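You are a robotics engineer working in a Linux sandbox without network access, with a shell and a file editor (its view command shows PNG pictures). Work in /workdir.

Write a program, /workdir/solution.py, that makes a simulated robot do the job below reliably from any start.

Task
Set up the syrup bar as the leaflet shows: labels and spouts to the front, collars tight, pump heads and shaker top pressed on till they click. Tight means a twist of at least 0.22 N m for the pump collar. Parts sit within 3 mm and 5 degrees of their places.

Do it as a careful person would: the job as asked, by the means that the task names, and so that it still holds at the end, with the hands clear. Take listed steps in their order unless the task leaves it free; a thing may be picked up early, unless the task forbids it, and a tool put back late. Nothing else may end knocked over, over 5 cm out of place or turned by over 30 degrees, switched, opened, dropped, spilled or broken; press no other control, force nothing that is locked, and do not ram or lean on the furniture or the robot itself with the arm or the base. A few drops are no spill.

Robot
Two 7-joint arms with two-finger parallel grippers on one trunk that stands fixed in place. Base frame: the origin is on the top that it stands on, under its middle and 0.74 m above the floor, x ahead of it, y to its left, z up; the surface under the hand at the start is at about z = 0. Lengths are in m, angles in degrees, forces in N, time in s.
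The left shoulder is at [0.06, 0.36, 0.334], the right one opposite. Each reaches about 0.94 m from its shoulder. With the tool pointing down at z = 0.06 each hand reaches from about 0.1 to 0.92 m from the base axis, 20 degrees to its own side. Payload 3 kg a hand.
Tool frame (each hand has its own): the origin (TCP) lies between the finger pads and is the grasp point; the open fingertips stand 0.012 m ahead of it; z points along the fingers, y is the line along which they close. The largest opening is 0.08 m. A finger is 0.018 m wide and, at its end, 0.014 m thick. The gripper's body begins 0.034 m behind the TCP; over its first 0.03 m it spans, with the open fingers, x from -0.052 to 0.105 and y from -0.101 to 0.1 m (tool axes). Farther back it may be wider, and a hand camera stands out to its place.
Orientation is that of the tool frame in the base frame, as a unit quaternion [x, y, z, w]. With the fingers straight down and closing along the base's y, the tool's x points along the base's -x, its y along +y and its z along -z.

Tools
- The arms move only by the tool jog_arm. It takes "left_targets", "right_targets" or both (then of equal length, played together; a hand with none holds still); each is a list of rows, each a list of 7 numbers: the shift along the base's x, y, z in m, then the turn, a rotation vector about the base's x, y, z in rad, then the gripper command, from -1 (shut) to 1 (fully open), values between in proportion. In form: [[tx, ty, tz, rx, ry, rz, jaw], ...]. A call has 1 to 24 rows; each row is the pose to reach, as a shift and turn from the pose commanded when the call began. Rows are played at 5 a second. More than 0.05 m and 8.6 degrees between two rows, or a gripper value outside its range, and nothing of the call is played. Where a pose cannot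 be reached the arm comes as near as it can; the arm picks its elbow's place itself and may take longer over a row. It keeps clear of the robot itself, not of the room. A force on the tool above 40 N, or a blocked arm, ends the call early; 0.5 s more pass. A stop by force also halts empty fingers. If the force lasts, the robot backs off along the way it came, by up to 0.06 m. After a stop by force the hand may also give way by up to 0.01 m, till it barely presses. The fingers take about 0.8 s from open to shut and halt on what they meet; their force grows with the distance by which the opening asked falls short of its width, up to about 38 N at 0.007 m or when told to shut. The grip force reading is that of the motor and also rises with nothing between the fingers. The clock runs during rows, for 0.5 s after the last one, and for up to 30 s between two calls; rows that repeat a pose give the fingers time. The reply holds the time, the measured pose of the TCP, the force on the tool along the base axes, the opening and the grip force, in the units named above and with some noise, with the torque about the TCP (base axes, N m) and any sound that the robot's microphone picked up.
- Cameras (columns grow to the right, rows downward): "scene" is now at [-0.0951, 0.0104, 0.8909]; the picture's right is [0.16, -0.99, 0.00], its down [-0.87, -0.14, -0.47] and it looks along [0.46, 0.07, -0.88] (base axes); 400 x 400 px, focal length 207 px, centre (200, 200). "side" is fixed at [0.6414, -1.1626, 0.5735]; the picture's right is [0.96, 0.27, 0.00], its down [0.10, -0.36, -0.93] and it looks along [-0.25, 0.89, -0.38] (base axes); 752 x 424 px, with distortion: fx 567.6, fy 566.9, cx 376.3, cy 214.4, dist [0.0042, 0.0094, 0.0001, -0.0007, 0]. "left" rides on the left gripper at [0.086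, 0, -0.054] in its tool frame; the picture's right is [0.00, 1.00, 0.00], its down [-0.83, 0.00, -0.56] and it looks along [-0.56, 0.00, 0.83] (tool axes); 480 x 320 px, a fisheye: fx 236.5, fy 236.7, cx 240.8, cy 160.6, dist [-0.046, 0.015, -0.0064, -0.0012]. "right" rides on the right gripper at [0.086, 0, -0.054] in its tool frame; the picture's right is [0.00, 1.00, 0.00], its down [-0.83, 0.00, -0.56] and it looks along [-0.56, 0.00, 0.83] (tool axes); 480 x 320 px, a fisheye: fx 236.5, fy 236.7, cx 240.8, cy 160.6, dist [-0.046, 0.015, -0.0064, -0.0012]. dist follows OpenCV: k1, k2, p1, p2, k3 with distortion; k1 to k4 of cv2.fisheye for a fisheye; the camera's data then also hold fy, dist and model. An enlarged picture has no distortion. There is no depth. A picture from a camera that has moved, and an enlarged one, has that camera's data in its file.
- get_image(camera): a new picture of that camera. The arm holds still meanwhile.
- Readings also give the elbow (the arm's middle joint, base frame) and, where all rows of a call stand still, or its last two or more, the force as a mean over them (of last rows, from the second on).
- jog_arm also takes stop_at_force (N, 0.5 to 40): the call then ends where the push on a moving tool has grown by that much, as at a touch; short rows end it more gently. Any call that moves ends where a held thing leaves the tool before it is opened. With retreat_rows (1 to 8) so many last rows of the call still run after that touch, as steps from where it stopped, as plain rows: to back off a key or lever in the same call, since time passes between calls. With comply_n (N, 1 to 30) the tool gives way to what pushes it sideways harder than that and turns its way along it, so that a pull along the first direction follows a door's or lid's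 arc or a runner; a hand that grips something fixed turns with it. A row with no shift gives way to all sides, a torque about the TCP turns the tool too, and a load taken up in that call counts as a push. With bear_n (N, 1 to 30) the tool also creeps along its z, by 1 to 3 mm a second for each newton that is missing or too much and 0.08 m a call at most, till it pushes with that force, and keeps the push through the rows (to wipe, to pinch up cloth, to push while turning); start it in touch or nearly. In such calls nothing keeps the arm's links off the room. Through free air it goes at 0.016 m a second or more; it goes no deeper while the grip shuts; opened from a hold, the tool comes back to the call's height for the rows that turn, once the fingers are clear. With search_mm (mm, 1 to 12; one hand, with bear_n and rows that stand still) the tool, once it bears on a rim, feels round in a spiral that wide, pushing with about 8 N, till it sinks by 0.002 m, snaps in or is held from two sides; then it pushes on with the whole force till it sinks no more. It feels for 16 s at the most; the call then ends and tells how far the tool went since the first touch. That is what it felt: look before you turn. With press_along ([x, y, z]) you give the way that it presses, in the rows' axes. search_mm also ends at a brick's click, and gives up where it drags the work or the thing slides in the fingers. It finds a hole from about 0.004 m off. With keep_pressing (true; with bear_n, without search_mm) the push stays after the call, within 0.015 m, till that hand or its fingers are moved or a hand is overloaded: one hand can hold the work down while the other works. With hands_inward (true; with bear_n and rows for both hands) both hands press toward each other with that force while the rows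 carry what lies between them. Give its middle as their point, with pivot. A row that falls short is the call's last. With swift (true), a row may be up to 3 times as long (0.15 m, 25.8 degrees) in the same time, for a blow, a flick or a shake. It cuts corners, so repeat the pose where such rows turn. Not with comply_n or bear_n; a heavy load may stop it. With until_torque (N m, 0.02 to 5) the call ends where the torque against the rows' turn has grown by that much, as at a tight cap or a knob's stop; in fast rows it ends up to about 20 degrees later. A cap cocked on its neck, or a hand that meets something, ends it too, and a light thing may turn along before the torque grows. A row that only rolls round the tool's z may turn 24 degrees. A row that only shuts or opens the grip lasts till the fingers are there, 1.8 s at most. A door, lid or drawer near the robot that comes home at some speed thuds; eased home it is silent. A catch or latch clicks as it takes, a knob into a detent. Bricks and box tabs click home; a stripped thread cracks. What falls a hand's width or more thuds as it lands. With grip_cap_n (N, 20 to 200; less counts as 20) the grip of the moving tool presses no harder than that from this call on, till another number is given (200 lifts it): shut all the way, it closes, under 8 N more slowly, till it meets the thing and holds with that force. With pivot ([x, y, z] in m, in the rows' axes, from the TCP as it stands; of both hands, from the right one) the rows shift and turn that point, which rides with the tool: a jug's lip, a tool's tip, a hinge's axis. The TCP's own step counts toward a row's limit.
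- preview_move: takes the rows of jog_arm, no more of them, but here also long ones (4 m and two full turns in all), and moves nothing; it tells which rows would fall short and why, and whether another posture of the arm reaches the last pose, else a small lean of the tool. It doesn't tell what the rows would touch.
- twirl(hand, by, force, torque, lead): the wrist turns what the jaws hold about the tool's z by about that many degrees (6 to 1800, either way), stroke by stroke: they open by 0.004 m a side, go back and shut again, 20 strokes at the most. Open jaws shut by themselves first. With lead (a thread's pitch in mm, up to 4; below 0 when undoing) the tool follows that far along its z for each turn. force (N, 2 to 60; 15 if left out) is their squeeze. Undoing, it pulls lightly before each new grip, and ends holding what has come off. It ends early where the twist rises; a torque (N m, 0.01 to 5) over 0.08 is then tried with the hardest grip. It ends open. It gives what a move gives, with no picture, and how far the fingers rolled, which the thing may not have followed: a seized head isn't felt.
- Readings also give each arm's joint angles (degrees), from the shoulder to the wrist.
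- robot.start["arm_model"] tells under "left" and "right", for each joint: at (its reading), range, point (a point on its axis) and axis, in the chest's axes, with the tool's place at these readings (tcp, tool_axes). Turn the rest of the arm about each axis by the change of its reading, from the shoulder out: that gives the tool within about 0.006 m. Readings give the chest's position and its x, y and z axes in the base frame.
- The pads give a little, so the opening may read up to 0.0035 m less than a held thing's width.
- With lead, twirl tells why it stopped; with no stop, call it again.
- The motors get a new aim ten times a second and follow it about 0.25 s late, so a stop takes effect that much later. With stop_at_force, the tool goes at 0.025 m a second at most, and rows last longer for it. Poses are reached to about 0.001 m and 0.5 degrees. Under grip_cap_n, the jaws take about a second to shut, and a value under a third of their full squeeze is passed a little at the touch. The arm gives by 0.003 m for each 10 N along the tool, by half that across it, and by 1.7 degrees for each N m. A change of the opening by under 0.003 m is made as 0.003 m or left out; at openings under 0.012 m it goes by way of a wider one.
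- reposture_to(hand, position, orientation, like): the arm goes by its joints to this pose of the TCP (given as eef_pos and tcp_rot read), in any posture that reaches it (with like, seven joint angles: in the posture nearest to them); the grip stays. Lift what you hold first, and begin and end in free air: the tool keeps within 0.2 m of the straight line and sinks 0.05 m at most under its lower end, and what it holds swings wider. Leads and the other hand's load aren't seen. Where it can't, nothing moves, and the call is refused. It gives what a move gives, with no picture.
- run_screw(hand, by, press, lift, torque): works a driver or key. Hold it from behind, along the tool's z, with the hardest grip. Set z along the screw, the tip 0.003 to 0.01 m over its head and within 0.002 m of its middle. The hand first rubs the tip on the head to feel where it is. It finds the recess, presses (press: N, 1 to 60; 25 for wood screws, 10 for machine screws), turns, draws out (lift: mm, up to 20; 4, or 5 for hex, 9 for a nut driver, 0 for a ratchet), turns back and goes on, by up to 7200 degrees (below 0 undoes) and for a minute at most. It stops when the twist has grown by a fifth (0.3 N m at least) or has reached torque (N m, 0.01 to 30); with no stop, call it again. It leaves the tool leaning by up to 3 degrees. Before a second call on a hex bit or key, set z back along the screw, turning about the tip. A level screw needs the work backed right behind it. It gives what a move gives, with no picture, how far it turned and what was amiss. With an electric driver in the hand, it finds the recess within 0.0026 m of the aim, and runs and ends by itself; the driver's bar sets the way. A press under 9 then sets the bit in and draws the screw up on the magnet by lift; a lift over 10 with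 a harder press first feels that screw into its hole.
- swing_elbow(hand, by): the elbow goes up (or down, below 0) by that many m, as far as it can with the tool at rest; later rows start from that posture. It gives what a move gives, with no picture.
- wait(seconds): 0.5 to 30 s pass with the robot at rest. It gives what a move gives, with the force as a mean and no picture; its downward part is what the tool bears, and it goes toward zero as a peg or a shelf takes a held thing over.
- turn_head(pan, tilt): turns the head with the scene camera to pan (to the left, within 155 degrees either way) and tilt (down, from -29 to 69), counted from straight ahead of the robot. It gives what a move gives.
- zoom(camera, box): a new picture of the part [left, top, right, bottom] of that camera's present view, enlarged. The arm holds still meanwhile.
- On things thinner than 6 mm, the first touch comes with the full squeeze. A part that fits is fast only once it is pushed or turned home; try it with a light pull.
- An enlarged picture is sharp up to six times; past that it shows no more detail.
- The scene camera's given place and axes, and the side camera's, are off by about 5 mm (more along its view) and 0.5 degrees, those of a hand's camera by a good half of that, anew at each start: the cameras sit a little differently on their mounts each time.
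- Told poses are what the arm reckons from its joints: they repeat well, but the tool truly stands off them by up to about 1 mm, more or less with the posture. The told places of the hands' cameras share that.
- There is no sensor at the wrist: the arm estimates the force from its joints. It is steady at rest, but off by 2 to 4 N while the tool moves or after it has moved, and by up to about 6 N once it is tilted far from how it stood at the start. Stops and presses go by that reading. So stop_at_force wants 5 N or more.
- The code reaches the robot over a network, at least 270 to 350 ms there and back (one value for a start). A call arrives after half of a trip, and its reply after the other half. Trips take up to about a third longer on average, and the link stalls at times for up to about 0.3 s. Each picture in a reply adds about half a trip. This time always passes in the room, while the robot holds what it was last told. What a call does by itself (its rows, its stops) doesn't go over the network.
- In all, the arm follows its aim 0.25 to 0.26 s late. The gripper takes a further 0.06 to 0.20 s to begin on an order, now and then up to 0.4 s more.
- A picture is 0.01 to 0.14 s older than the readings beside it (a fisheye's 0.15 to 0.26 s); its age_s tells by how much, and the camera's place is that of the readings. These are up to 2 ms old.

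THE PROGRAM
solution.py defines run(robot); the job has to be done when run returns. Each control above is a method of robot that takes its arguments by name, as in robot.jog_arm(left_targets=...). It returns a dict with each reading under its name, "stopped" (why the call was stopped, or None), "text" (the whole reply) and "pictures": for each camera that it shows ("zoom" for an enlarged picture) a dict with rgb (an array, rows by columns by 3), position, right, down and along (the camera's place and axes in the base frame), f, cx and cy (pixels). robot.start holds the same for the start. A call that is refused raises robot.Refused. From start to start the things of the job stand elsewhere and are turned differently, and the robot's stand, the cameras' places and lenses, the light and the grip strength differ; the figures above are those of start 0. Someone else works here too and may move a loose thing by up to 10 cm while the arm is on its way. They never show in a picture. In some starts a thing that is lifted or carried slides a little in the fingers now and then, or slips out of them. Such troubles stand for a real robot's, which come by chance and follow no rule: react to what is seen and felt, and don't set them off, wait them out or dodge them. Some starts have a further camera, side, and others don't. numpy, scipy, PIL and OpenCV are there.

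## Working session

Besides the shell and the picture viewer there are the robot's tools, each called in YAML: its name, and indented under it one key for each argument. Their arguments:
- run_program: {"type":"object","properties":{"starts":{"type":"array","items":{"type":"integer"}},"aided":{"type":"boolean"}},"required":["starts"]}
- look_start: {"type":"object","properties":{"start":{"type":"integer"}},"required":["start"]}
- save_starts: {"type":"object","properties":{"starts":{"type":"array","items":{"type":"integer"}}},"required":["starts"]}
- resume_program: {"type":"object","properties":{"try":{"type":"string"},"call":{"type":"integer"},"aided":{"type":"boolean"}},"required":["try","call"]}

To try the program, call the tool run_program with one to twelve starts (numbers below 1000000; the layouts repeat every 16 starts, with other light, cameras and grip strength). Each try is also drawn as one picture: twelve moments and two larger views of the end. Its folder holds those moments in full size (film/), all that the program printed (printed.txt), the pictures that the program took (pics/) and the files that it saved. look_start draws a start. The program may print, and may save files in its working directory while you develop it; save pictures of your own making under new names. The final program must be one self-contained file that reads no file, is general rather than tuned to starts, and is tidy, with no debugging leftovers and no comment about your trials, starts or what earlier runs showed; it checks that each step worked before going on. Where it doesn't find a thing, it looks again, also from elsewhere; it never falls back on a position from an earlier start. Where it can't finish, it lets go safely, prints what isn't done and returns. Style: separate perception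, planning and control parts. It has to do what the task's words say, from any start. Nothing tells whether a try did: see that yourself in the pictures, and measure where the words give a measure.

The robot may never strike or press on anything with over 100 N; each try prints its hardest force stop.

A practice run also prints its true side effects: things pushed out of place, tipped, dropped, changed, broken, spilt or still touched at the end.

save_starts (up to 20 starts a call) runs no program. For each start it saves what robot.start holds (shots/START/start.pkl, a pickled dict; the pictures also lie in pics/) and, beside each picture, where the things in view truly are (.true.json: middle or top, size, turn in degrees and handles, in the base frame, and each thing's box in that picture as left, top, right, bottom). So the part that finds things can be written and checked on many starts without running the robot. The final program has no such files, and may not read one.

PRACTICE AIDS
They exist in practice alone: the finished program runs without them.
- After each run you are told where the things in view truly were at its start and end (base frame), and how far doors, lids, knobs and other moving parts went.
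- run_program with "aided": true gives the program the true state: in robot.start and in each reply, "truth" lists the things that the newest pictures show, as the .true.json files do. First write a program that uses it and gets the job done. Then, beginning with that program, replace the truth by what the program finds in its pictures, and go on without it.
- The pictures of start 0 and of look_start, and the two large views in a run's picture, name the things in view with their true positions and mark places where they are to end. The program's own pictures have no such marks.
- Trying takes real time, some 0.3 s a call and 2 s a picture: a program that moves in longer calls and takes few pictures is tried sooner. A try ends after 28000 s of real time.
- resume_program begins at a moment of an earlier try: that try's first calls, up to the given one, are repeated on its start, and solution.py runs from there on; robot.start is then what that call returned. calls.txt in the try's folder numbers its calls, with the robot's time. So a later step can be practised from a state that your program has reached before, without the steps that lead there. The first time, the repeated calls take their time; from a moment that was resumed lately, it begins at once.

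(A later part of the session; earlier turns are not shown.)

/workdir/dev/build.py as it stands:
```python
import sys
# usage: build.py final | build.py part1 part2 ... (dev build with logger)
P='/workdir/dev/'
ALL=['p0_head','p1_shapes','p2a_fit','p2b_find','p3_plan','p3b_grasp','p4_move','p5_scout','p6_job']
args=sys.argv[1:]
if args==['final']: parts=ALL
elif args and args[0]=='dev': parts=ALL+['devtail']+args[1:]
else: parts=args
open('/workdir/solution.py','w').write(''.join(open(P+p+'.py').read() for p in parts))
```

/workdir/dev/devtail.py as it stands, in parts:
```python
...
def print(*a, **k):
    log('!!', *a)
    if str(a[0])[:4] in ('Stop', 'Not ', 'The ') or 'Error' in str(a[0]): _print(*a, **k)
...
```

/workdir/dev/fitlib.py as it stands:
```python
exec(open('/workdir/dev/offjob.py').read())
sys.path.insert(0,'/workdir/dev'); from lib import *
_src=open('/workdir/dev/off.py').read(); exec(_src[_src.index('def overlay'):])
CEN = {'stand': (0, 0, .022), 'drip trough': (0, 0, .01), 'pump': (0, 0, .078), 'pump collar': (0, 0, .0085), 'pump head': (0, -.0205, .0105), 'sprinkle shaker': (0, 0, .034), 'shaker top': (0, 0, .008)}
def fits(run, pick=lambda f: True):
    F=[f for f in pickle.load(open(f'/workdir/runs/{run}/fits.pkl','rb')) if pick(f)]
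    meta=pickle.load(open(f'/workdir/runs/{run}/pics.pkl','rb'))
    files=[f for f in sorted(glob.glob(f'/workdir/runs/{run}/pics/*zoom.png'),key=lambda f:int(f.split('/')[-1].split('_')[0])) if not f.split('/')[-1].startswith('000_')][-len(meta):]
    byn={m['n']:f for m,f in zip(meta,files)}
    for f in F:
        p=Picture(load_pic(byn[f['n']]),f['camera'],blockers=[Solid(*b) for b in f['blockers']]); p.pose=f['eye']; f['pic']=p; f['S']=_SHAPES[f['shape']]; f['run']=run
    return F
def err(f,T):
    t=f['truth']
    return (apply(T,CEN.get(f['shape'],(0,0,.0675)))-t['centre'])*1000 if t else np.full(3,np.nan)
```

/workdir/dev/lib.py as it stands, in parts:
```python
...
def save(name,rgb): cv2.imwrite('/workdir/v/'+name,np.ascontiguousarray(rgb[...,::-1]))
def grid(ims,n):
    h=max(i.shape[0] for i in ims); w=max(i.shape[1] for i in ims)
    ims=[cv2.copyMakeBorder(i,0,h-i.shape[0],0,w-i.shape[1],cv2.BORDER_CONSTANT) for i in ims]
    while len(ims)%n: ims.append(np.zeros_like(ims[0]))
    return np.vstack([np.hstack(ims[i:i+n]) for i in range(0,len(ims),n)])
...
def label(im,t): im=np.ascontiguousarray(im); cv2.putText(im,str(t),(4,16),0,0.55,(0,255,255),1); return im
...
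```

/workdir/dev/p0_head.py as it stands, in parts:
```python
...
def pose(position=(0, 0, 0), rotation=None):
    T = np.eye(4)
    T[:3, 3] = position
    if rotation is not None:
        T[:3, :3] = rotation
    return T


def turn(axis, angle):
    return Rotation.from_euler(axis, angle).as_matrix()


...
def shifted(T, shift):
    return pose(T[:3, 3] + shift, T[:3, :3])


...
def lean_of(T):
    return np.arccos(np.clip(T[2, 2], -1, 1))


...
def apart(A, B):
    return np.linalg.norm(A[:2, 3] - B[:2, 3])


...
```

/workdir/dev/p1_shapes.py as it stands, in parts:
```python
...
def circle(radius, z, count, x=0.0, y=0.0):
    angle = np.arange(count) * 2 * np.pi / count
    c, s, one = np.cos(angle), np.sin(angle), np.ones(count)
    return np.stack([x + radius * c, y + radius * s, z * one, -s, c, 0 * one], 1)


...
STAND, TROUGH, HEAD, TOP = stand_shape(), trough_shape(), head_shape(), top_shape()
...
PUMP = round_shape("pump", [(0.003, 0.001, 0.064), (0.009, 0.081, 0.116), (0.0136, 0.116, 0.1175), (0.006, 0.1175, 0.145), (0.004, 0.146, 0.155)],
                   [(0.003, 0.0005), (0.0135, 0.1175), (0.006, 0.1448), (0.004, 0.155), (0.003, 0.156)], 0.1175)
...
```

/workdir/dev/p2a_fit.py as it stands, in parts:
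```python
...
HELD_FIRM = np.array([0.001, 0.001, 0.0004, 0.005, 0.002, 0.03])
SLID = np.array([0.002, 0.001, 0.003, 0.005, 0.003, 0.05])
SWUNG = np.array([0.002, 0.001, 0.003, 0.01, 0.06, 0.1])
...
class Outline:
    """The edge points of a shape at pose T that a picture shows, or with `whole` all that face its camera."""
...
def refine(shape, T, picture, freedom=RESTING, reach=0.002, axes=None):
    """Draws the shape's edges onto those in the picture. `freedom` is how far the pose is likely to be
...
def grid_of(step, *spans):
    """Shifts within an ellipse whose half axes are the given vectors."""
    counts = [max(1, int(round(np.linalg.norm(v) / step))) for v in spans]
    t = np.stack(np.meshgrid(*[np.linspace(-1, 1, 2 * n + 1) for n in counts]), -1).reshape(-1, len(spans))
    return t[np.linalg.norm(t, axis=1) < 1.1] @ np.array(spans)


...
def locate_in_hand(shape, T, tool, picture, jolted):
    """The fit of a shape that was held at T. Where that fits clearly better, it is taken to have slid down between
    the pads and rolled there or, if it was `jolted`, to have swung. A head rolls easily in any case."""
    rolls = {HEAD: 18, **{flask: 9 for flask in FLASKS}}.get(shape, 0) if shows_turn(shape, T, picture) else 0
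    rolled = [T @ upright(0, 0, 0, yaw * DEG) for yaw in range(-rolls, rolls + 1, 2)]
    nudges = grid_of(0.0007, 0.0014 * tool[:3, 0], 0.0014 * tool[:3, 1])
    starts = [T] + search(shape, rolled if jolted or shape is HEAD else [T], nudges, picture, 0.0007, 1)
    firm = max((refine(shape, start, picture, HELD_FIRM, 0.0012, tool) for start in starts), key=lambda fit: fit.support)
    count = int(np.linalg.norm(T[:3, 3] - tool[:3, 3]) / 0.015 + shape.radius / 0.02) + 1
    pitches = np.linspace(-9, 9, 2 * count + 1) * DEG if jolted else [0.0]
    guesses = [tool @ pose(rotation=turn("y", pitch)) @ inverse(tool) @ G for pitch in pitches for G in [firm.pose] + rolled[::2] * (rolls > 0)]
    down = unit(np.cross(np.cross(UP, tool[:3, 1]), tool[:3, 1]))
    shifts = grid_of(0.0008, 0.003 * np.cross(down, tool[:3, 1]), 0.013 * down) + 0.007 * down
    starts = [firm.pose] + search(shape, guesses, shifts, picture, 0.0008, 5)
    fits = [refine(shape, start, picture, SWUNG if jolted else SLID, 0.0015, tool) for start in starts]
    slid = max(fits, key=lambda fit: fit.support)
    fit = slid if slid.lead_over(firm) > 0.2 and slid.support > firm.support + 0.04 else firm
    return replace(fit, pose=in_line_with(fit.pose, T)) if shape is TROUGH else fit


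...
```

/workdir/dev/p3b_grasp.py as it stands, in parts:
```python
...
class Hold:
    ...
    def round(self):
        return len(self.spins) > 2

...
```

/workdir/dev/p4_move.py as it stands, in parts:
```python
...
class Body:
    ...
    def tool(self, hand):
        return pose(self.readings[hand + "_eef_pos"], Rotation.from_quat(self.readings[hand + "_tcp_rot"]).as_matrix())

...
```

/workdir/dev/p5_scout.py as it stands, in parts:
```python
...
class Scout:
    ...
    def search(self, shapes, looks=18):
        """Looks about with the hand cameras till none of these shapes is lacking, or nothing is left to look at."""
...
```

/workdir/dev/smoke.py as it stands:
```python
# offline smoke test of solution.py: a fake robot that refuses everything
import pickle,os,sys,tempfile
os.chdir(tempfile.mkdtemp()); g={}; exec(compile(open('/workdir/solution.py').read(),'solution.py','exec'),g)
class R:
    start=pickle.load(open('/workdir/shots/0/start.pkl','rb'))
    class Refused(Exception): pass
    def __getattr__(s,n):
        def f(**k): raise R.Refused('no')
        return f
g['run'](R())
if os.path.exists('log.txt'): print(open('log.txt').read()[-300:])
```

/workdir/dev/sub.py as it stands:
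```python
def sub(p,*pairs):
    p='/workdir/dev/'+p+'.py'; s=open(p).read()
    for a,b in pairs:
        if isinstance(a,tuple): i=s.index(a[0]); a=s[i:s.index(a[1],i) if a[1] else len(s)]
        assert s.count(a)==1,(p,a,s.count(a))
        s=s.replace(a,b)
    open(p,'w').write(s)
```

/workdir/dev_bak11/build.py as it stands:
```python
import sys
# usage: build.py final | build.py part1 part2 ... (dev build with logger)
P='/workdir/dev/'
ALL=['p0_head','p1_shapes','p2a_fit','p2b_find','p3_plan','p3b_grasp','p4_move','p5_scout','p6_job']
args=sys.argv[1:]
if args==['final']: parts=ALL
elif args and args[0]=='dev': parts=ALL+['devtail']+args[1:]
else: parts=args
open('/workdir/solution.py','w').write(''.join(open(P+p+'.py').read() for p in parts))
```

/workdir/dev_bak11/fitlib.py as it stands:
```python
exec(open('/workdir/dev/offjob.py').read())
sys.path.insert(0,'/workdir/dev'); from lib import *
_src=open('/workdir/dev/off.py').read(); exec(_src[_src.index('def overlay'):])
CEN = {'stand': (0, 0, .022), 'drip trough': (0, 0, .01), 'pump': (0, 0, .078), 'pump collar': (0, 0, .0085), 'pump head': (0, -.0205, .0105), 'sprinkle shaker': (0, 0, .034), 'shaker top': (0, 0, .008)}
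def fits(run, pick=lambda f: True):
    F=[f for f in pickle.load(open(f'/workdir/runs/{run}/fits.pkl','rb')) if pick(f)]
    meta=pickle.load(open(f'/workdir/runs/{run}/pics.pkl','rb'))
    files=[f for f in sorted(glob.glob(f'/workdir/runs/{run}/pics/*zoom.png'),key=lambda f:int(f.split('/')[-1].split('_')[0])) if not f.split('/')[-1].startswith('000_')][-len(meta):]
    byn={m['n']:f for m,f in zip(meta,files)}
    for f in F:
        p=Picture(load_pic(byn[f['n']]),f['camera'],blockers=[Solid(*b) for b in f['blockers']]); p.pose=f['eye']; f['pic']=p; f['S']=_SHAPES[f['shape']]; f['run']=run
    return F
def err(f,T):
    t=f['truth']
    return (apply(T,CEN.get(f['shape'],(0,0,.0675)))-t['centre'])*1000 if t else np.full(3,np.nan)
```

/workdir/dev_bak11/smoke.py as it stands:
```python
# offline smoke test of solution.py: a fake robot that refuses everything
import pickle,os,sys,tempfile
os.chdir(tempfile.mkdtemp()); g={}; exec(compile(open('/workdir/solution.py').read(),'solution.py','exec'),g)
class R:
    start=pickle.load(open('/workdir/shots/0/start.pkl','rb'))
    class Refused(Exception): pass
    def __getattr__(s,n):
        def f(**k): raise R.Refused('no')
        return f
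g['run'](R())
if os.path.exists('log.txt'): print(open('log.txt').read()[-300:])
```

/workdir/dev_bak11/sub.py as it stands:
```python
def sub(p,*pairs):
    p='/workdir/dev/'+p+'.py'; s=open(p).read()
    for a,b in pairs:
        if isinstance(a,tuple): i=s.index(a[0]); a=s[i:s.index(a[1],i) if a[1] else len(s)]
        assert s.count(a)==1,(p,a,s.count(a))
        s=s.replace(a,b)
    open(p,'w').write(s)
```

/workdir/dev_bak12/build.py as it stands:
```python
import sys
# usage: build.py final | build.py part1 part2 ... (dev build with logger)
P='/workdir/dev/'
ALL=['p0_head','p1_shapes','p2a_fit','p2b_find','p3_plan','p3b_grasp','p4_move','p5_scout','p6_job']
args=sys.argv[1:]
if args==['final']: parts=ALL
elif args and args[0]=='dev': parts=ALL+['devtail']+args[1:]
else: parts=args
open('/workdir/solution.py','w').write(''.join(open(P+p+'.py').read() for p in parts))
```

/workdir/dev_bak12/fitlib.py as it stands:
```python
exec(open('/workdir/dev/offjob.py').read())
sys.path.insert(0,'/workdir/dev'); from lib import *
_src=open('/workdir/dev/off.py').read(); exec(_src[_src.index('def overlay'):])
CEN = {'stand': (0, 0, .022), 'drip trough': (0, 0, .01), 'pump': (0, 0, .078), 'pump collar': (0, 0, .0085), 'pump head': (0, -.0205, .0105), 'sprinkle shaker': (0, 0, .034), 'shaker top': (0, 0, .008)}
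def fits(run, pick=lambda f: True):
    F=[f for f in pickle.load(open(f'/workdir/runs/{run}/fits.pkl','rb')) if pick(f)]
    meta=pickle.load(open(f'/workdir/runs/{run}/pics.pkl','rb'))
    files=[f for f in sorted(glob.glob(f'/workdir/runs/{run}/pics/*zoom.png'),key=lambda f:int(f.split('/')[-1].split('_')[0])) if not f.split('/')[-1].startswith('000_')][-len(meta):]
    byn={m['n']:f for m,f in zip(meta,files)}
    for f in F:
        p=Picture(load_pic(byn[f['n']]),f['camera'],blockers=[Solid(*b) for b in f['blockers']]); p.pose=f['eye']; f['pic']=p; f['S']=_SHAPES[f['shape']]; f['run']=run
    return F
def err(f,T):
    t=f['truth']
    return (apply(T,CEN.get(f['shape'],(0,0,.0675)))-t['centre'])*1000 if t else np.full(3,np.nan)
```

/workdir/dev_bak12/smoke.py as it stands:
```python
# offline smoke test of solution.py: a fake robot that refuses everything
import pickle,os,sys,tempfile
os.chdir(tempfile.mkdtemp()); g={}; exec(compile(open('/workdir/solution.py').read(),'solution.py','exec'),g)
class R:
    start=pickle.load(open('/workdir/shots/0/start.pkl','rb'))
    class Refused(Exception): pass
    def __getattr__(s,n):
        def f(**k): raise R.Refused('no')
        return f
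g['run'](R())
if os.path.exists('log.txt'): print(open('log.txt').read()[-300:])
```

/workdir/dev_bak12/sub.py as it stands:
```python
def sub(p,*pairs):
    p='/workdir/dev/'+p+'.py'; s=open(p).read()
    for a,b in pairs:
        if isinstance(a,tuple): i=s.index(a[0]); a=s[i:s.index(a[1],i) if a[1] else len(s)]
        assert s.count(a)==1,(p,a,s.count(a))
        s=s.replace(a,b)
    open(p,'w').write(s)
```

```bash
cd /workdir; grep -n '!!' runs/041_start205/log.txt; W=200 dev/ctx 041_start205 'shaker slipped' 10 30; cat dev/regress.py
```

```text
486:!! collar of the chocolate flask: the hand did not get through
492:!! collar of the chocolate flask: the pump collar is not where it was
816:!! sprinkle shaker: the hand did not get through
818:!! sprinkle shaker: the sprinkle shaker slipped in the fingers
937:!! The syrup bar is set up.
 #580 measure sprinkle shaker 0.29 262 moved [0.3 1.4 0.1] -0.0 ERR [0.1 1.7 0.1] yaw 0.0 tilt 0.0/0
#581 jog r d=[0.2 0.9 0. ] j=0.55 n=1 p [0.4045 0.3014 0.0461] F [1.0 -3.0 -0.7] w 0.0617 0.1 
#582 jog r d=[ 0.3 0.2 -0.1] j=0.55 n=1 p [0.4045 0.3014 0.046] F [1.0 -3.0 -0.6] w 0.0617 0.0 
#583 jog r d=[ 0.3 0.2 -0. ] j=0.55 n=1 p [0.4059 0.3011 0.046] F [0.7 -2.4 -0.5] w 0.0617 0.0 
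#584 jog r d=[-0.5 0.3 -0. ] j=0.55 n=1 p [0.4047 0.3016 0.0457] F [1.4 -2.2 -0.1] w 0.0617 0.0 
#585 jog r d=[0. 0. 0.] j=-1.00 n=1 p [0.4048 0.3017 0.046] F [1.6 -2.3 0.1] w 0.0434 43.3 
 #586 TRUTH new place sprinkle shaker [0.389 0.299 0.034] -62.0 0
#586 jog r d=[ 0. 0. 40.] j=-1.00 n=3 p [0.4053 0.3018 0.0858] F [-0.1 -0.8 0.6] w 0.025 0.0 stopped in row 3: the held thing left the tool; the commanded pose is now the measured one
!! sprinkle shaker: the hand did not get through
#587 jog r d=[-0.1 -0. -0.1] j=-1.00 n=1 p [0.4052 0.3018 0.0857] F [-0.1 -0.7 0.5] w 0.0 33.3 
!! sprinkle shaker: the sprinkle shaker slipped in the fingers
#588 jog r d=[-0.4 -0.1 0.3] j=-1.00 n=1 p [0.4052 0.3018 0.0858] F [0.0 -0.7 0.4] w 0.0 33.3 
#589 rep r p [0.4054 0.2189 0.2147] F [2.2 0.0 -0.3] w 0.0 33.1 dq 0 
 #590 found sprinkle shaker#0 [388. 304. 0.] ERR [ -1. 9.4 -12. ] yaw -23.4 tilt 0.0/0
#591 rep r p [0.3914 0.2673 0.1501] F [0.1 -1.5 0.7] w 0.0 33.4 dq 1 
 #592 measure sprinkle shaker 0.54 300 moved [ 0. -0. 0.] -0.0 ERR [-0.9 0. 0. ] yaw -0.0 tilt 0.0/0
#593 rep r p [0.3898 0.2815 0.1132] F [0.5 -3.3 0.2] w 0.0 33.4 dq 0 
#594 jog r d=[0. 0. 0.] j=0.55 n=1 p [0.3896 0.2812 0.1135] F [0.6 -2.5 0.4] w 0.0619 0.0 
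 #595 measure sprinkle shaker 0.45 300 moved [-0.1 0.6 -0. ] -0.1 ERR [-0.9 0.6 -0. ] yaw -0.0 tilt 0.0/0
#596 jog r d=[ -0.5 5.7 -19.3] j=0.55 n=2 p [0.3885 0.2871 0.0948] F [0.7 -2.3 1.1] w 0.0619 0.0 
#597 jog {F10} r d=[ -1. 12.9 -48.3] j=0.55 n=3 p [0.3882 0.2997 0.046] F [1.5 -2.2 -0.5] w 0.0619 0.0 
 #598 measure sprinkle shaker 0.38 262 moved [0.1 0.4 0.5] -0.1 ERR [-0.8 1. 0.5] yaw -0.0 tilt 0.0/0
#599 jog r d=[0. 0. 0.] j=-1.00 n=1 p [0.3882 0.2997 0.0458] F [1.6 -2.1 -0.5] w 0.0434 42.9 
#600 jog r d=[ 0. 0. 40.] j=-1.00 n=3 p [0.3882 0.2995 0.0857] F [1.3 -1.4 -2.7] w 0.0434 43.3 
#601 rep r p [0.4093 -0.2974 0.312] F [0.8 -0.1 -0.2] w 0.0434 43.1 dq 1 
#602 rep r p [0.4097 -0.2971 0.1122] F [-0.9 0.5 0.2] w 0.0434 42.6 dq 4 
 #603 in hand 0.36 258 [-0.5 0.3 -0.3] [ 0. -0. -0.2] ERR [-0.1 1.7 -0.4] yaw -0.0 tilt 0.3/0 | before ERR [-0.1 1.2 -0.8] yaw 0.0 tilt 0.2/0
 #603 measure stand 0.62 479 moved [-0. 0.5 -0.1] 0.2 ERR [-0.4 -0.7 -0.1] yaw 0.5 tilt 0.0/0
#604 jog r d=[ 0.4 0.1 -0.4] j=-1.00 n=1 p [0.4097 -0.2971 0.112] F [-1.3 0.4 0.5] w 0.0434 43.0 
#605 jog {F8} r d=[ 0. 0. -27.] j=-1.00 n=2 p [0.4101 -0.2974 0.0841] F [0.2 -0.8 -1.1] w 0.0434 42.3 
#606 jog {F7} r d=[ 0. 0. -29.7] j=-1.00 n=15 p [0.4104 -0.2967 0.0782] F [0.0 0.8 -0.6] w 0.0434 42.8 stopped in row 6: FORCE
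#607 jog {F11} r d=[ 0. 0. -26.2] j=-1.00 n=14 p [0.4104 -0.2964 0.0617] F [-3.1 -1.0 6.8] w 0.0434 42.6 stopped in row 11: FORCE
#608 jog r d=[0. 0. 0.] j=0.55 n=1 p [0.4105 -0.2975 0.0618] F [0.1 -2.2 -0.3] w 0.0623 0.0 
#609 jog r d=[ -8.6 -15.8 67.6] j=0.55 n=4 p [0.4013 -0.3127 0.1298] F [1.7 -0.3 -1.5] w 0.0623 0.0 
 #610 measure sprinkle shaker 0.41 263 moved [-0.4 -0.2 0.1] 0.1 ERR [0.2 0.3 0.1] yaw 0.0 tilt 0.0/0
# regress.py SHAPE-substrings RUNGLOB [kind]: refit logged pictures, list errors
exec(open('/workdir/dev/fitlib.py').read())
import collections
key,pat=sys.argv[1],sys.argv[2]; kinds=sys.argv[3:] or ['hand','rest']
stats=collections.defaultdict(list)
for run in sorted(r.split('/')[-1] for r in glob.glob('/workdir/runs/'+pat)):
    try: F=fits(run,lambda f:any(k in f['shape'] for k in key.split(',')) and f['kind'] in kinds)
    except Exception as e: continue
    for f in F:
        S=COLLARED_PUMP if f.get('looks') else f['S']; p=f['pic']
        if f['kind']=='hand': fit=locate_in_hand(S,f['T'],f['tool'],p,False)
        elif S is TROUGH: fit=locate_trough(f['T'],p,*f['args'])
        elif S is HEAD: fit=locate_head(f['T'],p,*f['args'])
        else: fit=locate(S,f['T'],p,*f['args'])
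        p._tones={}; moved_=np.linalg.norm(fit.pose[:3,3]-f['fit'][:3,3])*1000
        if not f['truth']:
            if moved_>1.2: print(run[4:],f['n'],f['kind'],f['shape'],'no truth; new-T',((fit.pose-f['T'])[:3,3]*1000).round(1),'old-T',((f['fit']-f['T'])[:3,3]*1000).round(1),'%.2f %.2f'%(fit.support,f['support']))
            continue
        dy=lambda T:np.degrees(wrap(yaw_of(T)-f['truth']['yaw']*DEG,S.symmetry or 1e-6))
        e,e0=err(f,fit.pose),err(f,f['fit'])
        name=f['shape'].split()[-1]
        stats[name,f['kind']].append((np.linalg.norm(e),abs(dy(fit.pose)),np.linalg.norm(e0),abs(dy(f['fit'])),fit.support,f['support']))
        if abs(dy(fit.pose))>3 and S is not TOP or np.linalg.norm(e)>2 and np.linalg.norm(e)>np.linalg.norm(e0)+.6 or abs(e[2])>2.5: print(run[4:],f['n'],f['kind'],f['shape'],'err',e.round(1),'yaw %.1f'%dy(fit.pose),'sup %.2f'%fit.support,'| old',e0.round(1),'%.1f'%dy(f['fit']),'| prior %.1f'%dy(f['T']),err(f,f['T']).round(1))
for k,v in stats.items():
    v=np.array(v); print(k,len(v),'median',np.median(v,0).round(2),'p90',np.percentile(v,90,axis=0).round(2))
```

```bash
cd /workdir; export OMP_NUM_THREADS=1 OPENBLAS_NUM_THREADS=1; cat > /tmp/e1.py <<'EOF'
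exec(open('/workdir/dev/sub.py').read())
sub('p2a_fit',
("""    shifts = grid_of(0.0008, 0.003 * np.cross(down, tool[:3, 1]), 0.013 * down) + 0.007 * down
""","""    middle = 0.013 if shape is PUMP else 0.007
    shifts = grid_of(0.0008, 0.003 * np.cross(down, tool[:3, 1]), (middle + 0.006) * down) + middle * down
"""))
EOF
python3 /tmp/e1.py; python3 dev/build.py dev
cat > /tmp/t1.py <<'EOF'
exec(open('/workdir/dev/fitlib.py').read())
import time
n=0;t0=time.time()
for run in sorted(r.split('/')[-1] for p in sys.argv[1:] for r in glob.glob('/workdir/runs/'+p)):
    try: F=fits(run,lambda f:f['shape']=='pump' and f['kind']=='hand')
    except Exception as e: continue
    for f in F:
        fit=locate_in_hand(PUMP,f['T'],f['tool'],f['pic'],False); f['pic']._tones={}; n+=1
        e,e0=err(f,fit.pose),err(f,f['fit'])
        if np.linalg.norm(fit.pose[:3,3]-f['fit'][:3,3])>.001 or abs(e[2])>2.5 or fit.support<.4: print(run,f['n'],'new',e.round(1),round(fit.support,2),'old',e0.round(1),round(f['support'],2),'prior',err(f,f['T']).round(1))
print(n,time.time()-t0)
EOF
(python3 /tmp/t1.py '041_*' '036_*' > /tmp/o1 &  python3 /tmp/t1.py '038_*' '039_*' > /tmp/o2; wait); cat /tmp/o1 /tmp/o2
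```

```text
036_start153 282 new [1.  2.3 0.3] 0.41 old [1.5 3.  1.6] 0.47 prior [1.6 2.3 0.1]
036_start153 301 new [0.2 1.4 2.6] 0.62 old [0.2 1.4 2.6] 0.63 prior [1.9 1.9 0.7]
036_start154 310 new [-1.2  4.1  0.4] 0.28 old [-1.2  4.1  0.4] 0.28 prior [0.1 2.8 0.4]
036_start154 313 new [-0.2  2.2  0.4] 0.18 old [-0.2  2.2  0.4] 0.18 prior [-0.3  3.3  0.3]
036_start154 315 new [0.4 2.3 0.2] 0.33 old [0.9 1.1 0.4] 0.43 prior [-0.8  3.1  0.2]
041_start186 328 new [ 0.7 -1.7 -0.7] 0.7 old [ 1.4 -2.3 21.2] 0.3 prior [ 1.6 -1.  21. ]
041_start186 331 new [ 0.5 -2.9 -1.3] 0.51 old [ 0.4 -3.1 20.9] 0.27 prior [ 0.6 -2.5 20.8]
041_start186 338 new [ 0.9 -2.1 -1.1] 0.67 old [ 0.1 -1.5  1. ] 0.56 prior [ 0.2 -2.2 20.7]
172 107.4761061668396
038_start158 237 new [ 0.3 -0.5 12.9] 0.33 old [ 0.3 -0.5 12.9] 0.33 prior [-0.1  0.1 12.9]
038_start158 240 new [ 0.6 -1.4 12.9] 0.23 old [ 0.6 -1.4 12.9] 0.23 prior [ 0.6 -0.3 12.8]
038_start158 242 new [ 0.3 -1.2 14. ] 0.31 old [ 0.3 -1.2 14. ] 0.31 prior [ 0.4 -1.2 14. ]
038_start158 245 new [ 0.3 -1.3 12.9] 0.19 old [ 7.1  3.7 -0.1] 0.39 prior [ 0.2 -1.1 12.9]
039_start176 316 new [-1.5  2.  -1.7] 0.32 old [-1.5  2.  -1.7] 0.32 prior [-0.9  1.8 -1.8]
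039_start188 186 new [-0.1 -0.4  1.7] 0.74 old [1.1 0.2 1.1] 0.74 prior [ 1.6  1.4 12.6]
170 94.89333987236023
```

```bash
cd /workdir; export OMP_NUM_THREADS=1 OPENBLAS_NUM_THREADS=1; grep -n "def overlay" -A12 dev/off.py; cat > /tmp/t1.py <<'EOF'
exec(open('/workdir/dev/fitlib.py').read())
ims=[]
for run,ns in (('038_start158',(237,240)),('036_start154',(310,313)),('039_start176',(316,))):
    for f in fits(run,lambda f:f['shape']=='pump' and f['kind']=='hand' and f['n'] in ns):
        e=err(f,f['T']); T=shifted(f['T'],-e/1000*[0,0,1])
        r=refine(PUMP,T,f['pic'],SLID,0.0015,f['tool']); r2=refine(PUMP,T,f['pic'],SWUNG,0.003,f['tool'])
        print(run,f['n'],f['truth'],err(f,r.pose).round(1),round(r.support,2),err(f,r2.pose).round(1),round(r2.support,2), np.degrees(lean_of(f['tool']@pose(rotation=turn('x',np.pi)))).round())
        o=Outline(PUMP,r.pose,f['pic']); im=f['pic'].rgb.copy()
        for u,v in o.uv: cv2.circle(im,(int(round(u)),int(round(v))),1,(255,0,0),-1)
        ims.append(label(im,f"{run[4:]} {f['n']}"))
save('a.png',grid(ims,3))
EOF
python3 /tmp/t1.py
```

```text
6:def overlay(shape,T,pic,g=0.6,win=0.0006,im=None):
7-    im=bright(pic.rgb,g).copy() if im is None else im; o=Outline(shape,T,pic)
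8-    if len(o.points)>5:
9-        off,sure,_=o.match(win)
10-        for (u,v),s in zip(o.uv,sure): cv2.circle(im,(int(round(u*8)),int(round(v*8))),6,(0,255,0) if s>0.4 else (255,0,0),-1,cv2.LINE_AA,3)
11-    return im
12-def desc(T): return f'xyz {T[:3,3]*1000} yaw {np.degrees(yaw_of(T)):.2f} lean {np.degrees(lean_of(T)):.2f}'
13-def edge_report(shape,items,win=0.001,names=None):
14-    """per edge: best offsets (horizontal normal/radial, z) in mm"""
15-    acc={}
16-    for T,pic in items:
17-        eye=apply(inverse(T),pic.eye); rows=shape.edges(eye); ids=np.concatenate([[i if i<len(shape.creases) else -1-int(round(np.hypot(*r[0,:2])*1e4))]*len(r) for i,r in enumerate(rows)])
18-        o=Outline(shape,T,pic)
038_start158 237 {'name': 'pump', 'centre': [0.404, 0.002, 0.245], 'size': [0.027, 0.027, 0.156], 'yaw': -47.0, 'tilt': 1, 'foot_top_z': [0.167, 0.323]} [-0.9  0.7  0.3] 0.67 [-0.3  1.   0.9] 0.69 15.0
038_start158 240 {'name': 'pump', 'centre': [0.404, 0.002, 0.148], 'size': [0.027, 0.027, 0.156], 'yaw': -47.0, 'tilt': 1, 'foot_top_z': [0.07, 0.226]} [0.4 0.2 0.1] 0.26 [ 1.2  1.7 -0.7] 0.42 15.0
036_start154 310 {'name': 'pump', 'centre': [0.479, -0.042, 0.258], 'size': [0.027, 0.027, 0.156], 'yaw': -62.0, 'tilt': 0, 'foot_top_z': [0.18, 0.336]} [-0.6  2.9  0.3] 0.28 [1.3 0.3 0.3] 0.73 0.0
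036_start154 313 {'name': 'pump', 'centre': [0.481, -0.044, 0.161], 'size': [0.027, 0.027, 0.156], 'yaw': -62.0, 'tilt': 0, 'foot_top_z': [0.083, 0.239]} [0. 3. 0.] 0.17 [-0.8  1.4 -0.1] 0.18 0.0
039_start176 316 {'name': 'pump', 'centre': [0.457, -0.041, 0.259], 'size': [0.027, 0.027, 0.156], 'yaw': -60.0, 'tilt': 0, 'foot_top_z': [0.181, 0.337]} [-2.5  1.5  0.4] 0.31 [ 0.6 -0.1 -0.6] 0.7 0.0
```

View /workdir/v/a.png

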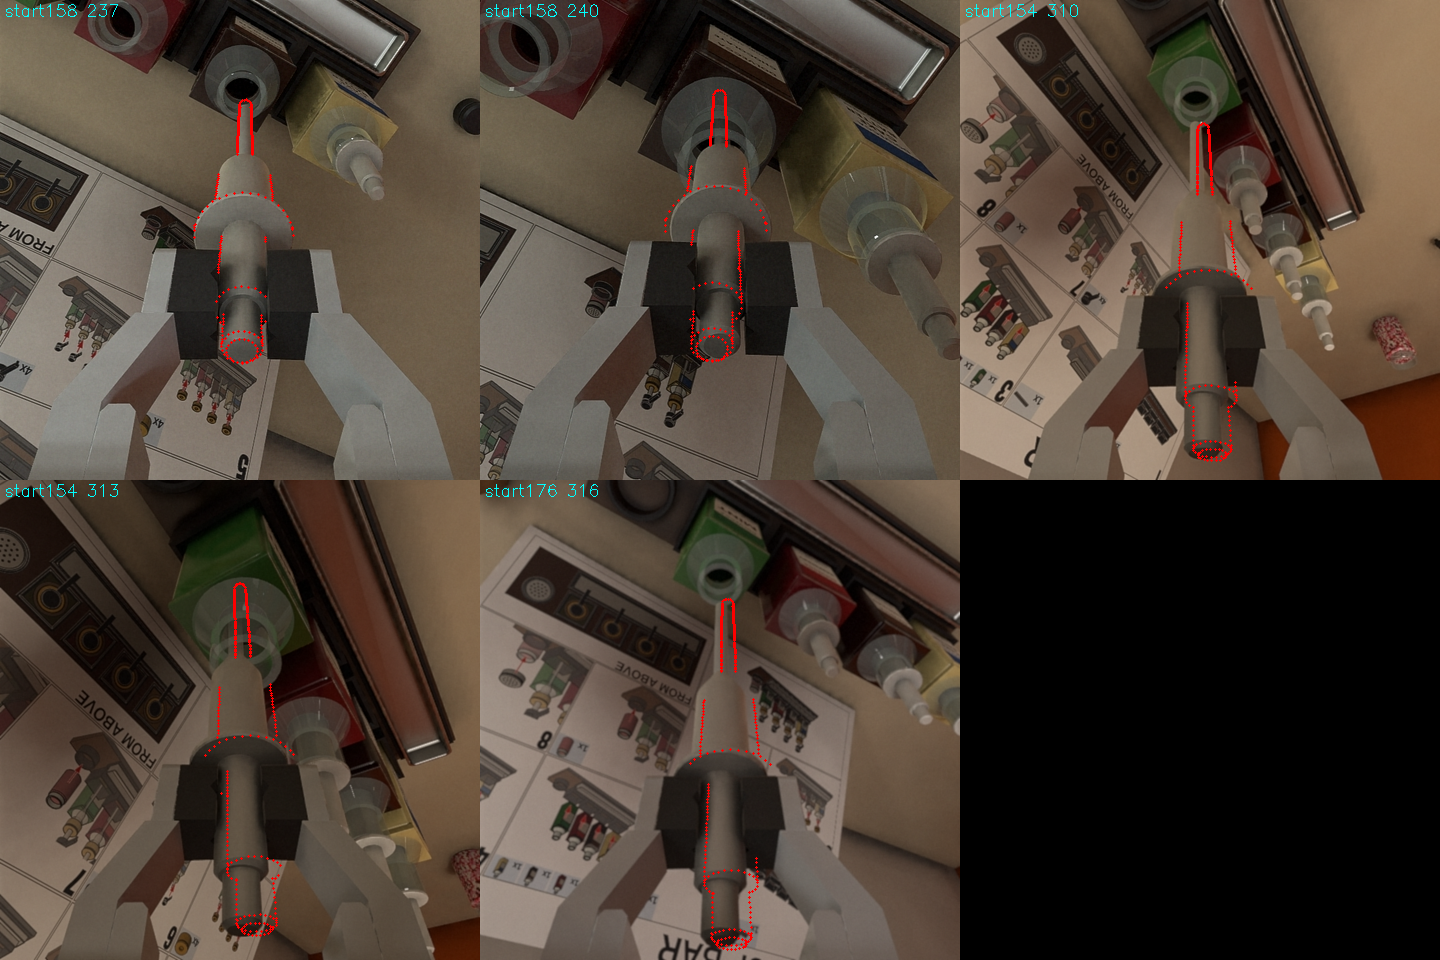

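```bash
cd /workdir; export OMP_NUM_THREADS=1 OPENBLAS_NUM_THREADS=1; cat > /tmp/e1.py <<'EOF'
exec(open('/workdir/dev/sub.py').read())
sub('p2a_fit',
("""    middle = 0.013 if shape is PUMP else 0.007
    shifts = grid_of(0.0008, 0.003 * np.cross(down, tool[:3, 1]), (middle + 0.006) * down) + middle * down
""","""    middle, sideways = (0.013, [0.0035 * tool[:3, 1]]) if shape is PUMP else (0.007, [])
    shifts = grid_of(0.0008, 0.003 * np.cross(down, tool[:3, 1]), (middle + 0.006) * down, *sideways) + middle * down
"""))
EOF
python3 /tmp/e1.py; python3 dev/build.py dev
cat > /tmp/t1.py <<'EOF'
exec(open('/workdir/dev/fitlib.py').read())
import time
n=0;t0=time.time()
for run in sorted(r.split('/')[-1] for p in sys.argv[1:] for r in glob.glob('/workdir/runs/'+p)):
    try: F=fits(run,lambda f:f['shape']=='pump' and f['kind']=='hand')
    except Exception as e: continue
    for f in F:
        fit=locate_in_hand(PUMP,f['T'],f['tool'],f['pic'],False); f['pic']._tones={}; n+=1
        e,e0=err(f,fit.pose),err(f,f['fit'])
        if np.linalg.norm(fit.pose[:3,3]-f['fit'][:3,3])>.001 or abs(e[2])>2.5 or fit.support<.4: print(run,f['n'],'new',e.round(1),round(fit.support,2),'old',e0.round(1),round(f['support'],2),'prior',err(f,f['T']).round(1))
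print(n,time.time()-t0)
EOF
(python3 /tmp/t1.py '041_*' '036_*' > /tmp/o1 &  python3 /tmp/t1.py '038_*' '039_*' > /tmp/o2; wait); cat /tmp/o1 /tmp/o2
```

```text
036_start153 282 new [1.  2.3 0.3] 0.41 old [1.5 3.  1.6] 0.47 prior [1.6 2.3 0.1]
036_start153 301 new [0.2 1.4 2.6] 0.62 old [0.2 1.4 2.6] 0.63 prior [1.9 1.9 0.7]
036_start154 310 new [ 1.7  0.9 -9.6] 0.51 old [-1.2  4.1  0.4] 0.28 prior [0.1 2.8 0.4]
036_start154 313 new [1.9 0.6 0.6] 0.52 old [-0.2  2.2  0.4] 0.18 prior [-0.3  3.3  0.3]
041_start186 328 new [ 0.7 -1.7 -0.7] 0.7 old [ 1.4 -2.3 21.2] 0.3 prior [ 1.6 -1.  21. ]
041_start186 331 new [ 0.4 -2.8 -1.2] 0.51 old [ 0.4 -3.1 20.9] 0.27 prior [ 0.6 -2.5 20.8]
041_start186 338 new [ 0.9 -2.1 -1.1] 0.67 old [ 0.1 -1.5  1. ] 0.56 prior [ 0.2 -2.2 20.7]
172 107.9362907409668
038_start158 237 new [-1.1  0.6  0.5] 0.67 old [ 0.3 -0.5 12.9] 0.33 prior [-0.1  0.1 12.9]
038_start158 240 new [ 0.6 -1.4 12.9] 0.23 old [ 0.6 -1.4 12.9] 0.23 prior [ 0.6 -0.3 12.8]
038_start158 242 new [-1.1  0.1  0.5] 0.69 old [ 0.3 -1.2 14. ] 0.31 prior [ 0.4 -1.2 14. ]
038_start158 245 new [ 0.3 -1.3 12.9] 0.19 old [ 7.1  3.7 -0.1] 0.39 prior [ 0.2 -1.1 12.9]
039_start176 316 new [ 0.5 -0.2 -0.5] 0.68 old [-1.5  2.  -1.7] 0.32 prior [-0.9  1.8 -1.8]
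039_start188 186 new [-0.1 -0.4  1.7] 0.74 old [1.1 0.2 1.1] 0.74 prior [ 1.6  1.4 12.6]
170 106.44348669052124
```

```bash
cd /workdir; export OMP_NUM_THREADS=1 OPENBLAS_NUM_THREADS=1; cat > /tmp/e1.py <<'EOF'
exec(open('/workdir/dev/sub.py').read())
sub('p2a_fit',
("""    middle, sideways = (0.013, [0.0035 * tool[:3, 1]]) if shape is PUMP else (0.007, [])
    shifts = grid_of(0.0008, 0.003 * np.cross(down, tool[:3, 1]), (middle + 0.006) * down, *sideways) + middle * down
""","""    shifts = grid_of(0.0008, 0.003 * np.cross(down, tool[:3, 1]), (slide + 0.006) * down) + slide * down
"""),
("""    nudges = grid_of(0.0007, 0.0014 * tool[:3, 0], 0.0014 * tool[:3, 1])
    starts = [T] + search(shape, rolled if jolted or shape is HEAD else [T], nudges, picture, 0.0007, 1)
""","""    sideways, slide, tries = (0.0035, 0.013, 3) if shape is PUMP else (0.0014, 0.007, 1)
    nudges = grid_of(0.0007, 0.0014 * tool[:3, 0], sideways * tool[:3, 1])
    starts = [T] + search(shape, rolled if jolted or shape is HEAD else [T], nudges, picture, 0.0007, tries)
"""))
EOF
python3 /tmp/e1.py; python3 dev/build.py dev
(python3 /tmp/t1.py '041_*' '036_*' > /tmp/o1 &  python3 /tmp/t1.py '038_*' '039_*' > /tmp/o2; wait); cat /tmp/o1 /tmp/o2
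```

```text
036_start145 224 new [0.5 1.2 0.2] 0.69 old [-1.1  0.3 -0.2] 0.62 prior [-0.  -0.8 -0.2]
036_start148 249 new [-0.1  1.   0.5] 0.71 old [-0.9  0.5  0.7] 0.71 prior [-0.3 -0.9  0.6]
036_start153 282 new [1.  2.3 0.3] 0.41 old [1.5 3.  1.6] 0.47 prior [1.6 2.3 0.1]
036_start153 301 new [0.2 1.3 2.6] 0.63 old [0.2 1.4 2.6] 0.63 prior [1.9 1.9 0.7]
036_start153 323 new [1.8 2.  0.2] 0.63 old [1.3 1.8 1.1] 0.69 prior [1.7 0.6 0. ]
036_start154 310 new [1.3 0.2 0.5] 0.73 old [-1.2  4.1  0.4] 0.28 prior [0.1 2.8 0.4]
036_start154 313 new [2.1 0.8 0.4] 0.52 old [-0.2  2.2  0.4] 0.18 prior [-0.3  3.3  0.3]
041_start186 328 new [ 0.7 -1.6 -0.6] 0.7 old [ 1.4 -2.3 21.2] 0.3 prior [ 1.6 -1.  21. ]
041_start186 331 new [ 0.5 -2.9 -1.3] 0.51 old [ 0.4 -3.1 20.9] 0.27 prior [ 0.6 -2.5 20.8]
041_start186 338 new [ 1.  -2.1 -1.1] 0.67 old [ 0.1 -1.5  1. ] 0.56 prior [ 0.2 -2.2 20.7]
172 117.43922567367554
038_start156 261 new [1.  0.6 0.3] 0.6 old [0.1 0.2 1.3] 0.65 prior [0.1 0.8 0. ]
038_start158 237 new [-1.1  0.6  0.4] 0.67 old [ 0.3 -0.5 12.9] 0.33 prior [-0.1  0.1 12.9]
038_start158 240 new [ 0.5  0.1 12.8] 0.22 old [ 0.6 -1.4 12.9] 0.23 prior [ 0.6 -0.3 12.8]
038_start158 242 new [-1.3 -0.   0.7] 0.68 old [ 0.3 -1.2 14. ] 0.31 prior [ 0.4 -1.2 14. ]
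038_start158 245 new [-1.1  0.3  0.1] 0.54 old [ 7.1  3.7 -0.1] 0.39 prior [ 0.2 -1.1 12.9]
039_start176 316 new [ 0.6 -0.1 -0.5] 0.7 old [-1.5  2.  -1.7] 0.32 prior [-0.9  1.8 -1.8]
039_start177 224 new [1.6 1.8 0.3] 0.5 old [-0.3  0.7  0.1] 0.47 prior [0.4 0.4 0. ]
039_start178 270 new [1.6 0.7 0.5] 0.64 old [-0.3  0.7 -0.4] 0.6 prior [ 0.3 -0.3 -0.2]
039_start180 240 new [-0.4  0.4 -0.1] 0.67 old [-0.   1.   0.9] 0.73 prior [ 0.4 -0.1 -0.1]
039_start180 293 new [1.4 1.3 0.6] 0.65 old [0.4 0.8 0.3] 0.63 prior [ 1.4 -0.3  0.2]
039_start188 186 new [ 0.  -0.4  1.7] 0.74 old [1.1 0.2 1.1] 0.74 prior [ 1.6  1.4 12.6]
170 132.78305768966675
```

```bash
cd /workdir; export OMP_NUM_THREADS=1 OPENBLAS_NUM_THREADS=1; cat > /tmp/e1.py <<'EOF'
exec(open('/workdir/dev/sub.py').read())
sub('p2a_fit',
("""    firm = max((refine(shape, start, picture, HELD_FIRM, 0.0012, tool) for start in starts), key=lambda fit: fit.support)
""","""    fits = [refine(shape, start, picture, HELD_FIRM, 0.0012, tool) for start in starts]
    firm = max(fits, key=lambda fit: fit.support - 30 * apart(fit.pose, T))
"""))
EOF
python3 /tmp/e1.py; python3 dev/build.py dev
(python3 dev/regress.py pump,flask,shaker,trough '041_*' hand > /tmp/o1 &  python3 dev/regress.py pump,flask,shaker,trough '039_*' hand > /tmp/o2; wait); cut -c1-190 /tmp/o1 /tmp/o2
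```

```text
start186 180 hand chocolate flask err [ 0.   3.4 -0.6] yaw -2.4 sup 0.48 | old [ 0.   1.7 -0.3] -0.5 | prior -3.8 [ 0.7  3.7 -1.1]
start186 338 hand pump err [ 1.  -2.1 -1.1] yaw -0.0 sup 0.67 | old [ 0.1 -1.5  1. ] -0.0 | prior -0.0 [ 0.2 -2.2 20.7]
start195 616 hand shaker top no truth; new-T [ 0.8 -0.1 -0.2] old-T [ 0.7 -0.   2. ] 0.31 0.56
start197 177 hand mint flask#0 err [12.4 -2.1 42.5] yaw 90.1 sup 0.74 | old [13.7 -1.6 42.4] 90.0 | prior 89.9 [12.2 -1.2 42.6]
start197 201 hand mint flask#0 err [ 22.5  38.2 -11. ] yaw 90.3 sup 0.39 | old [ 22.5  38.2 -11. ] 90.3 | prior 89.9 [ 22.7  38.4 -10.9]
start205 424 hand pump collar err [-0.4 -0.4  3.6] yaw 0.0 sup 0.76 | old [-0.4 -0.4  3.6] 0.0 | prior -0.0 [-0.7  2.1  0.8]
start205 547 hand pump head no truth; new-T [-1.6 -3.2  1.8] old-T [-2.7 -4.6  1.9] 0.62 0.76
('trough', 'hand') 20 median [1.82 0.34 1.9  0.39 0.63 0.64] p90 [2.61 0.92 2.61 0.85 0.68 0.68]
('flask', 'hand') 90 median [1.27 0.44 1.25 0.44 0.69 0.69] p90 [2.44 1.21 2.44 1.17 0.74 0.74]
('pump', 'hand') 82 median [1.51 0.   1.49 0.   0.56 0.56] p90 [2.5  0.   2.49 0.   0.7  0.69]
('collar', 'hand') 48 median [0.99 0.   0.99 0.   0.8  0.8 ] p90 [1.88 0.   1.88 0.   0.86 0.86]
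('head', 'hand') 23 median [1.63 0.33 1.67 0.33 0.65 0.65] p90 [2.54 1.31 2.54 1.31 0.74 0.74]
('shaker', 'hand') 10 median [1.64 0.   1.64 0.   0.5  0.5 ] p90 [2.62 0.   2.62 0.   0.69 0.69]
('flask#0', 'hand') 2 median [45.01 90.17 45.15 90.15  0.56  0.6 ] p90 [45.55 90.24 45.58 90.24  0.71  0.76]
start182 514 hand pump head err [-1.7 -0.6  0.2] yaw -3.8 sup 0.49 | old [-0.6 -6.9  0.2] 14.1 | prior -3.2 [-2.3 -0.6 -0.3]
('trough', 'hand') 20 median [1.9  0.3  1.9  0.24 0.61 0.62] p90 [3.08 0.68 3.13 0.68 0.65 0.66]
('flask', 'hand') 81 median [1.24 0.36 1.24 0.34 0.69 0.69] p90 [1.81 0.91 1.81 0.91 0.75 0.75]
('pump', 'hand') 80 median [1.15 0.   1.13 0.   0.58 0.57] p90 [1.82 0.   1.78 0.   0.72 0.72]
('collar', 'hand') 47 median [1.09 0.   1.09 0.   0.79 0.79] p90 [1.68 0.   1.6  0.   0.85 0.85]
('head', 'hand') 20 median [0.99 0.38 1.   0.38 0.65 0.65] p90 [1.94 1.5  2.2  2.29 0.74 0.74]
('shaker', 'hand') 9 median [1.66 0.   1.66 0.   0.53 0.53] p90 [2.79 0.   2.79 0.   0.71 0.71]
```

```bash
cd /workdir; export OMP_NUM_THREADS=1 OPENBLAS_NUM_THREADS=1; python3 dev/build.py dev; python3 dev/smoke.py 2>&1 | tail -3
```

```text
f the mint flask, collar of the cake batter flask, collar of the chocolate flask, collar of the raspberry flask, collar of the mint flask, head of the cake batter flask, head of the chocolate flask, head of the raspberry flask, head of the mint flask, sprinkle shaker, shaker top.
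REAL 0 cpu 1 MB 97
```

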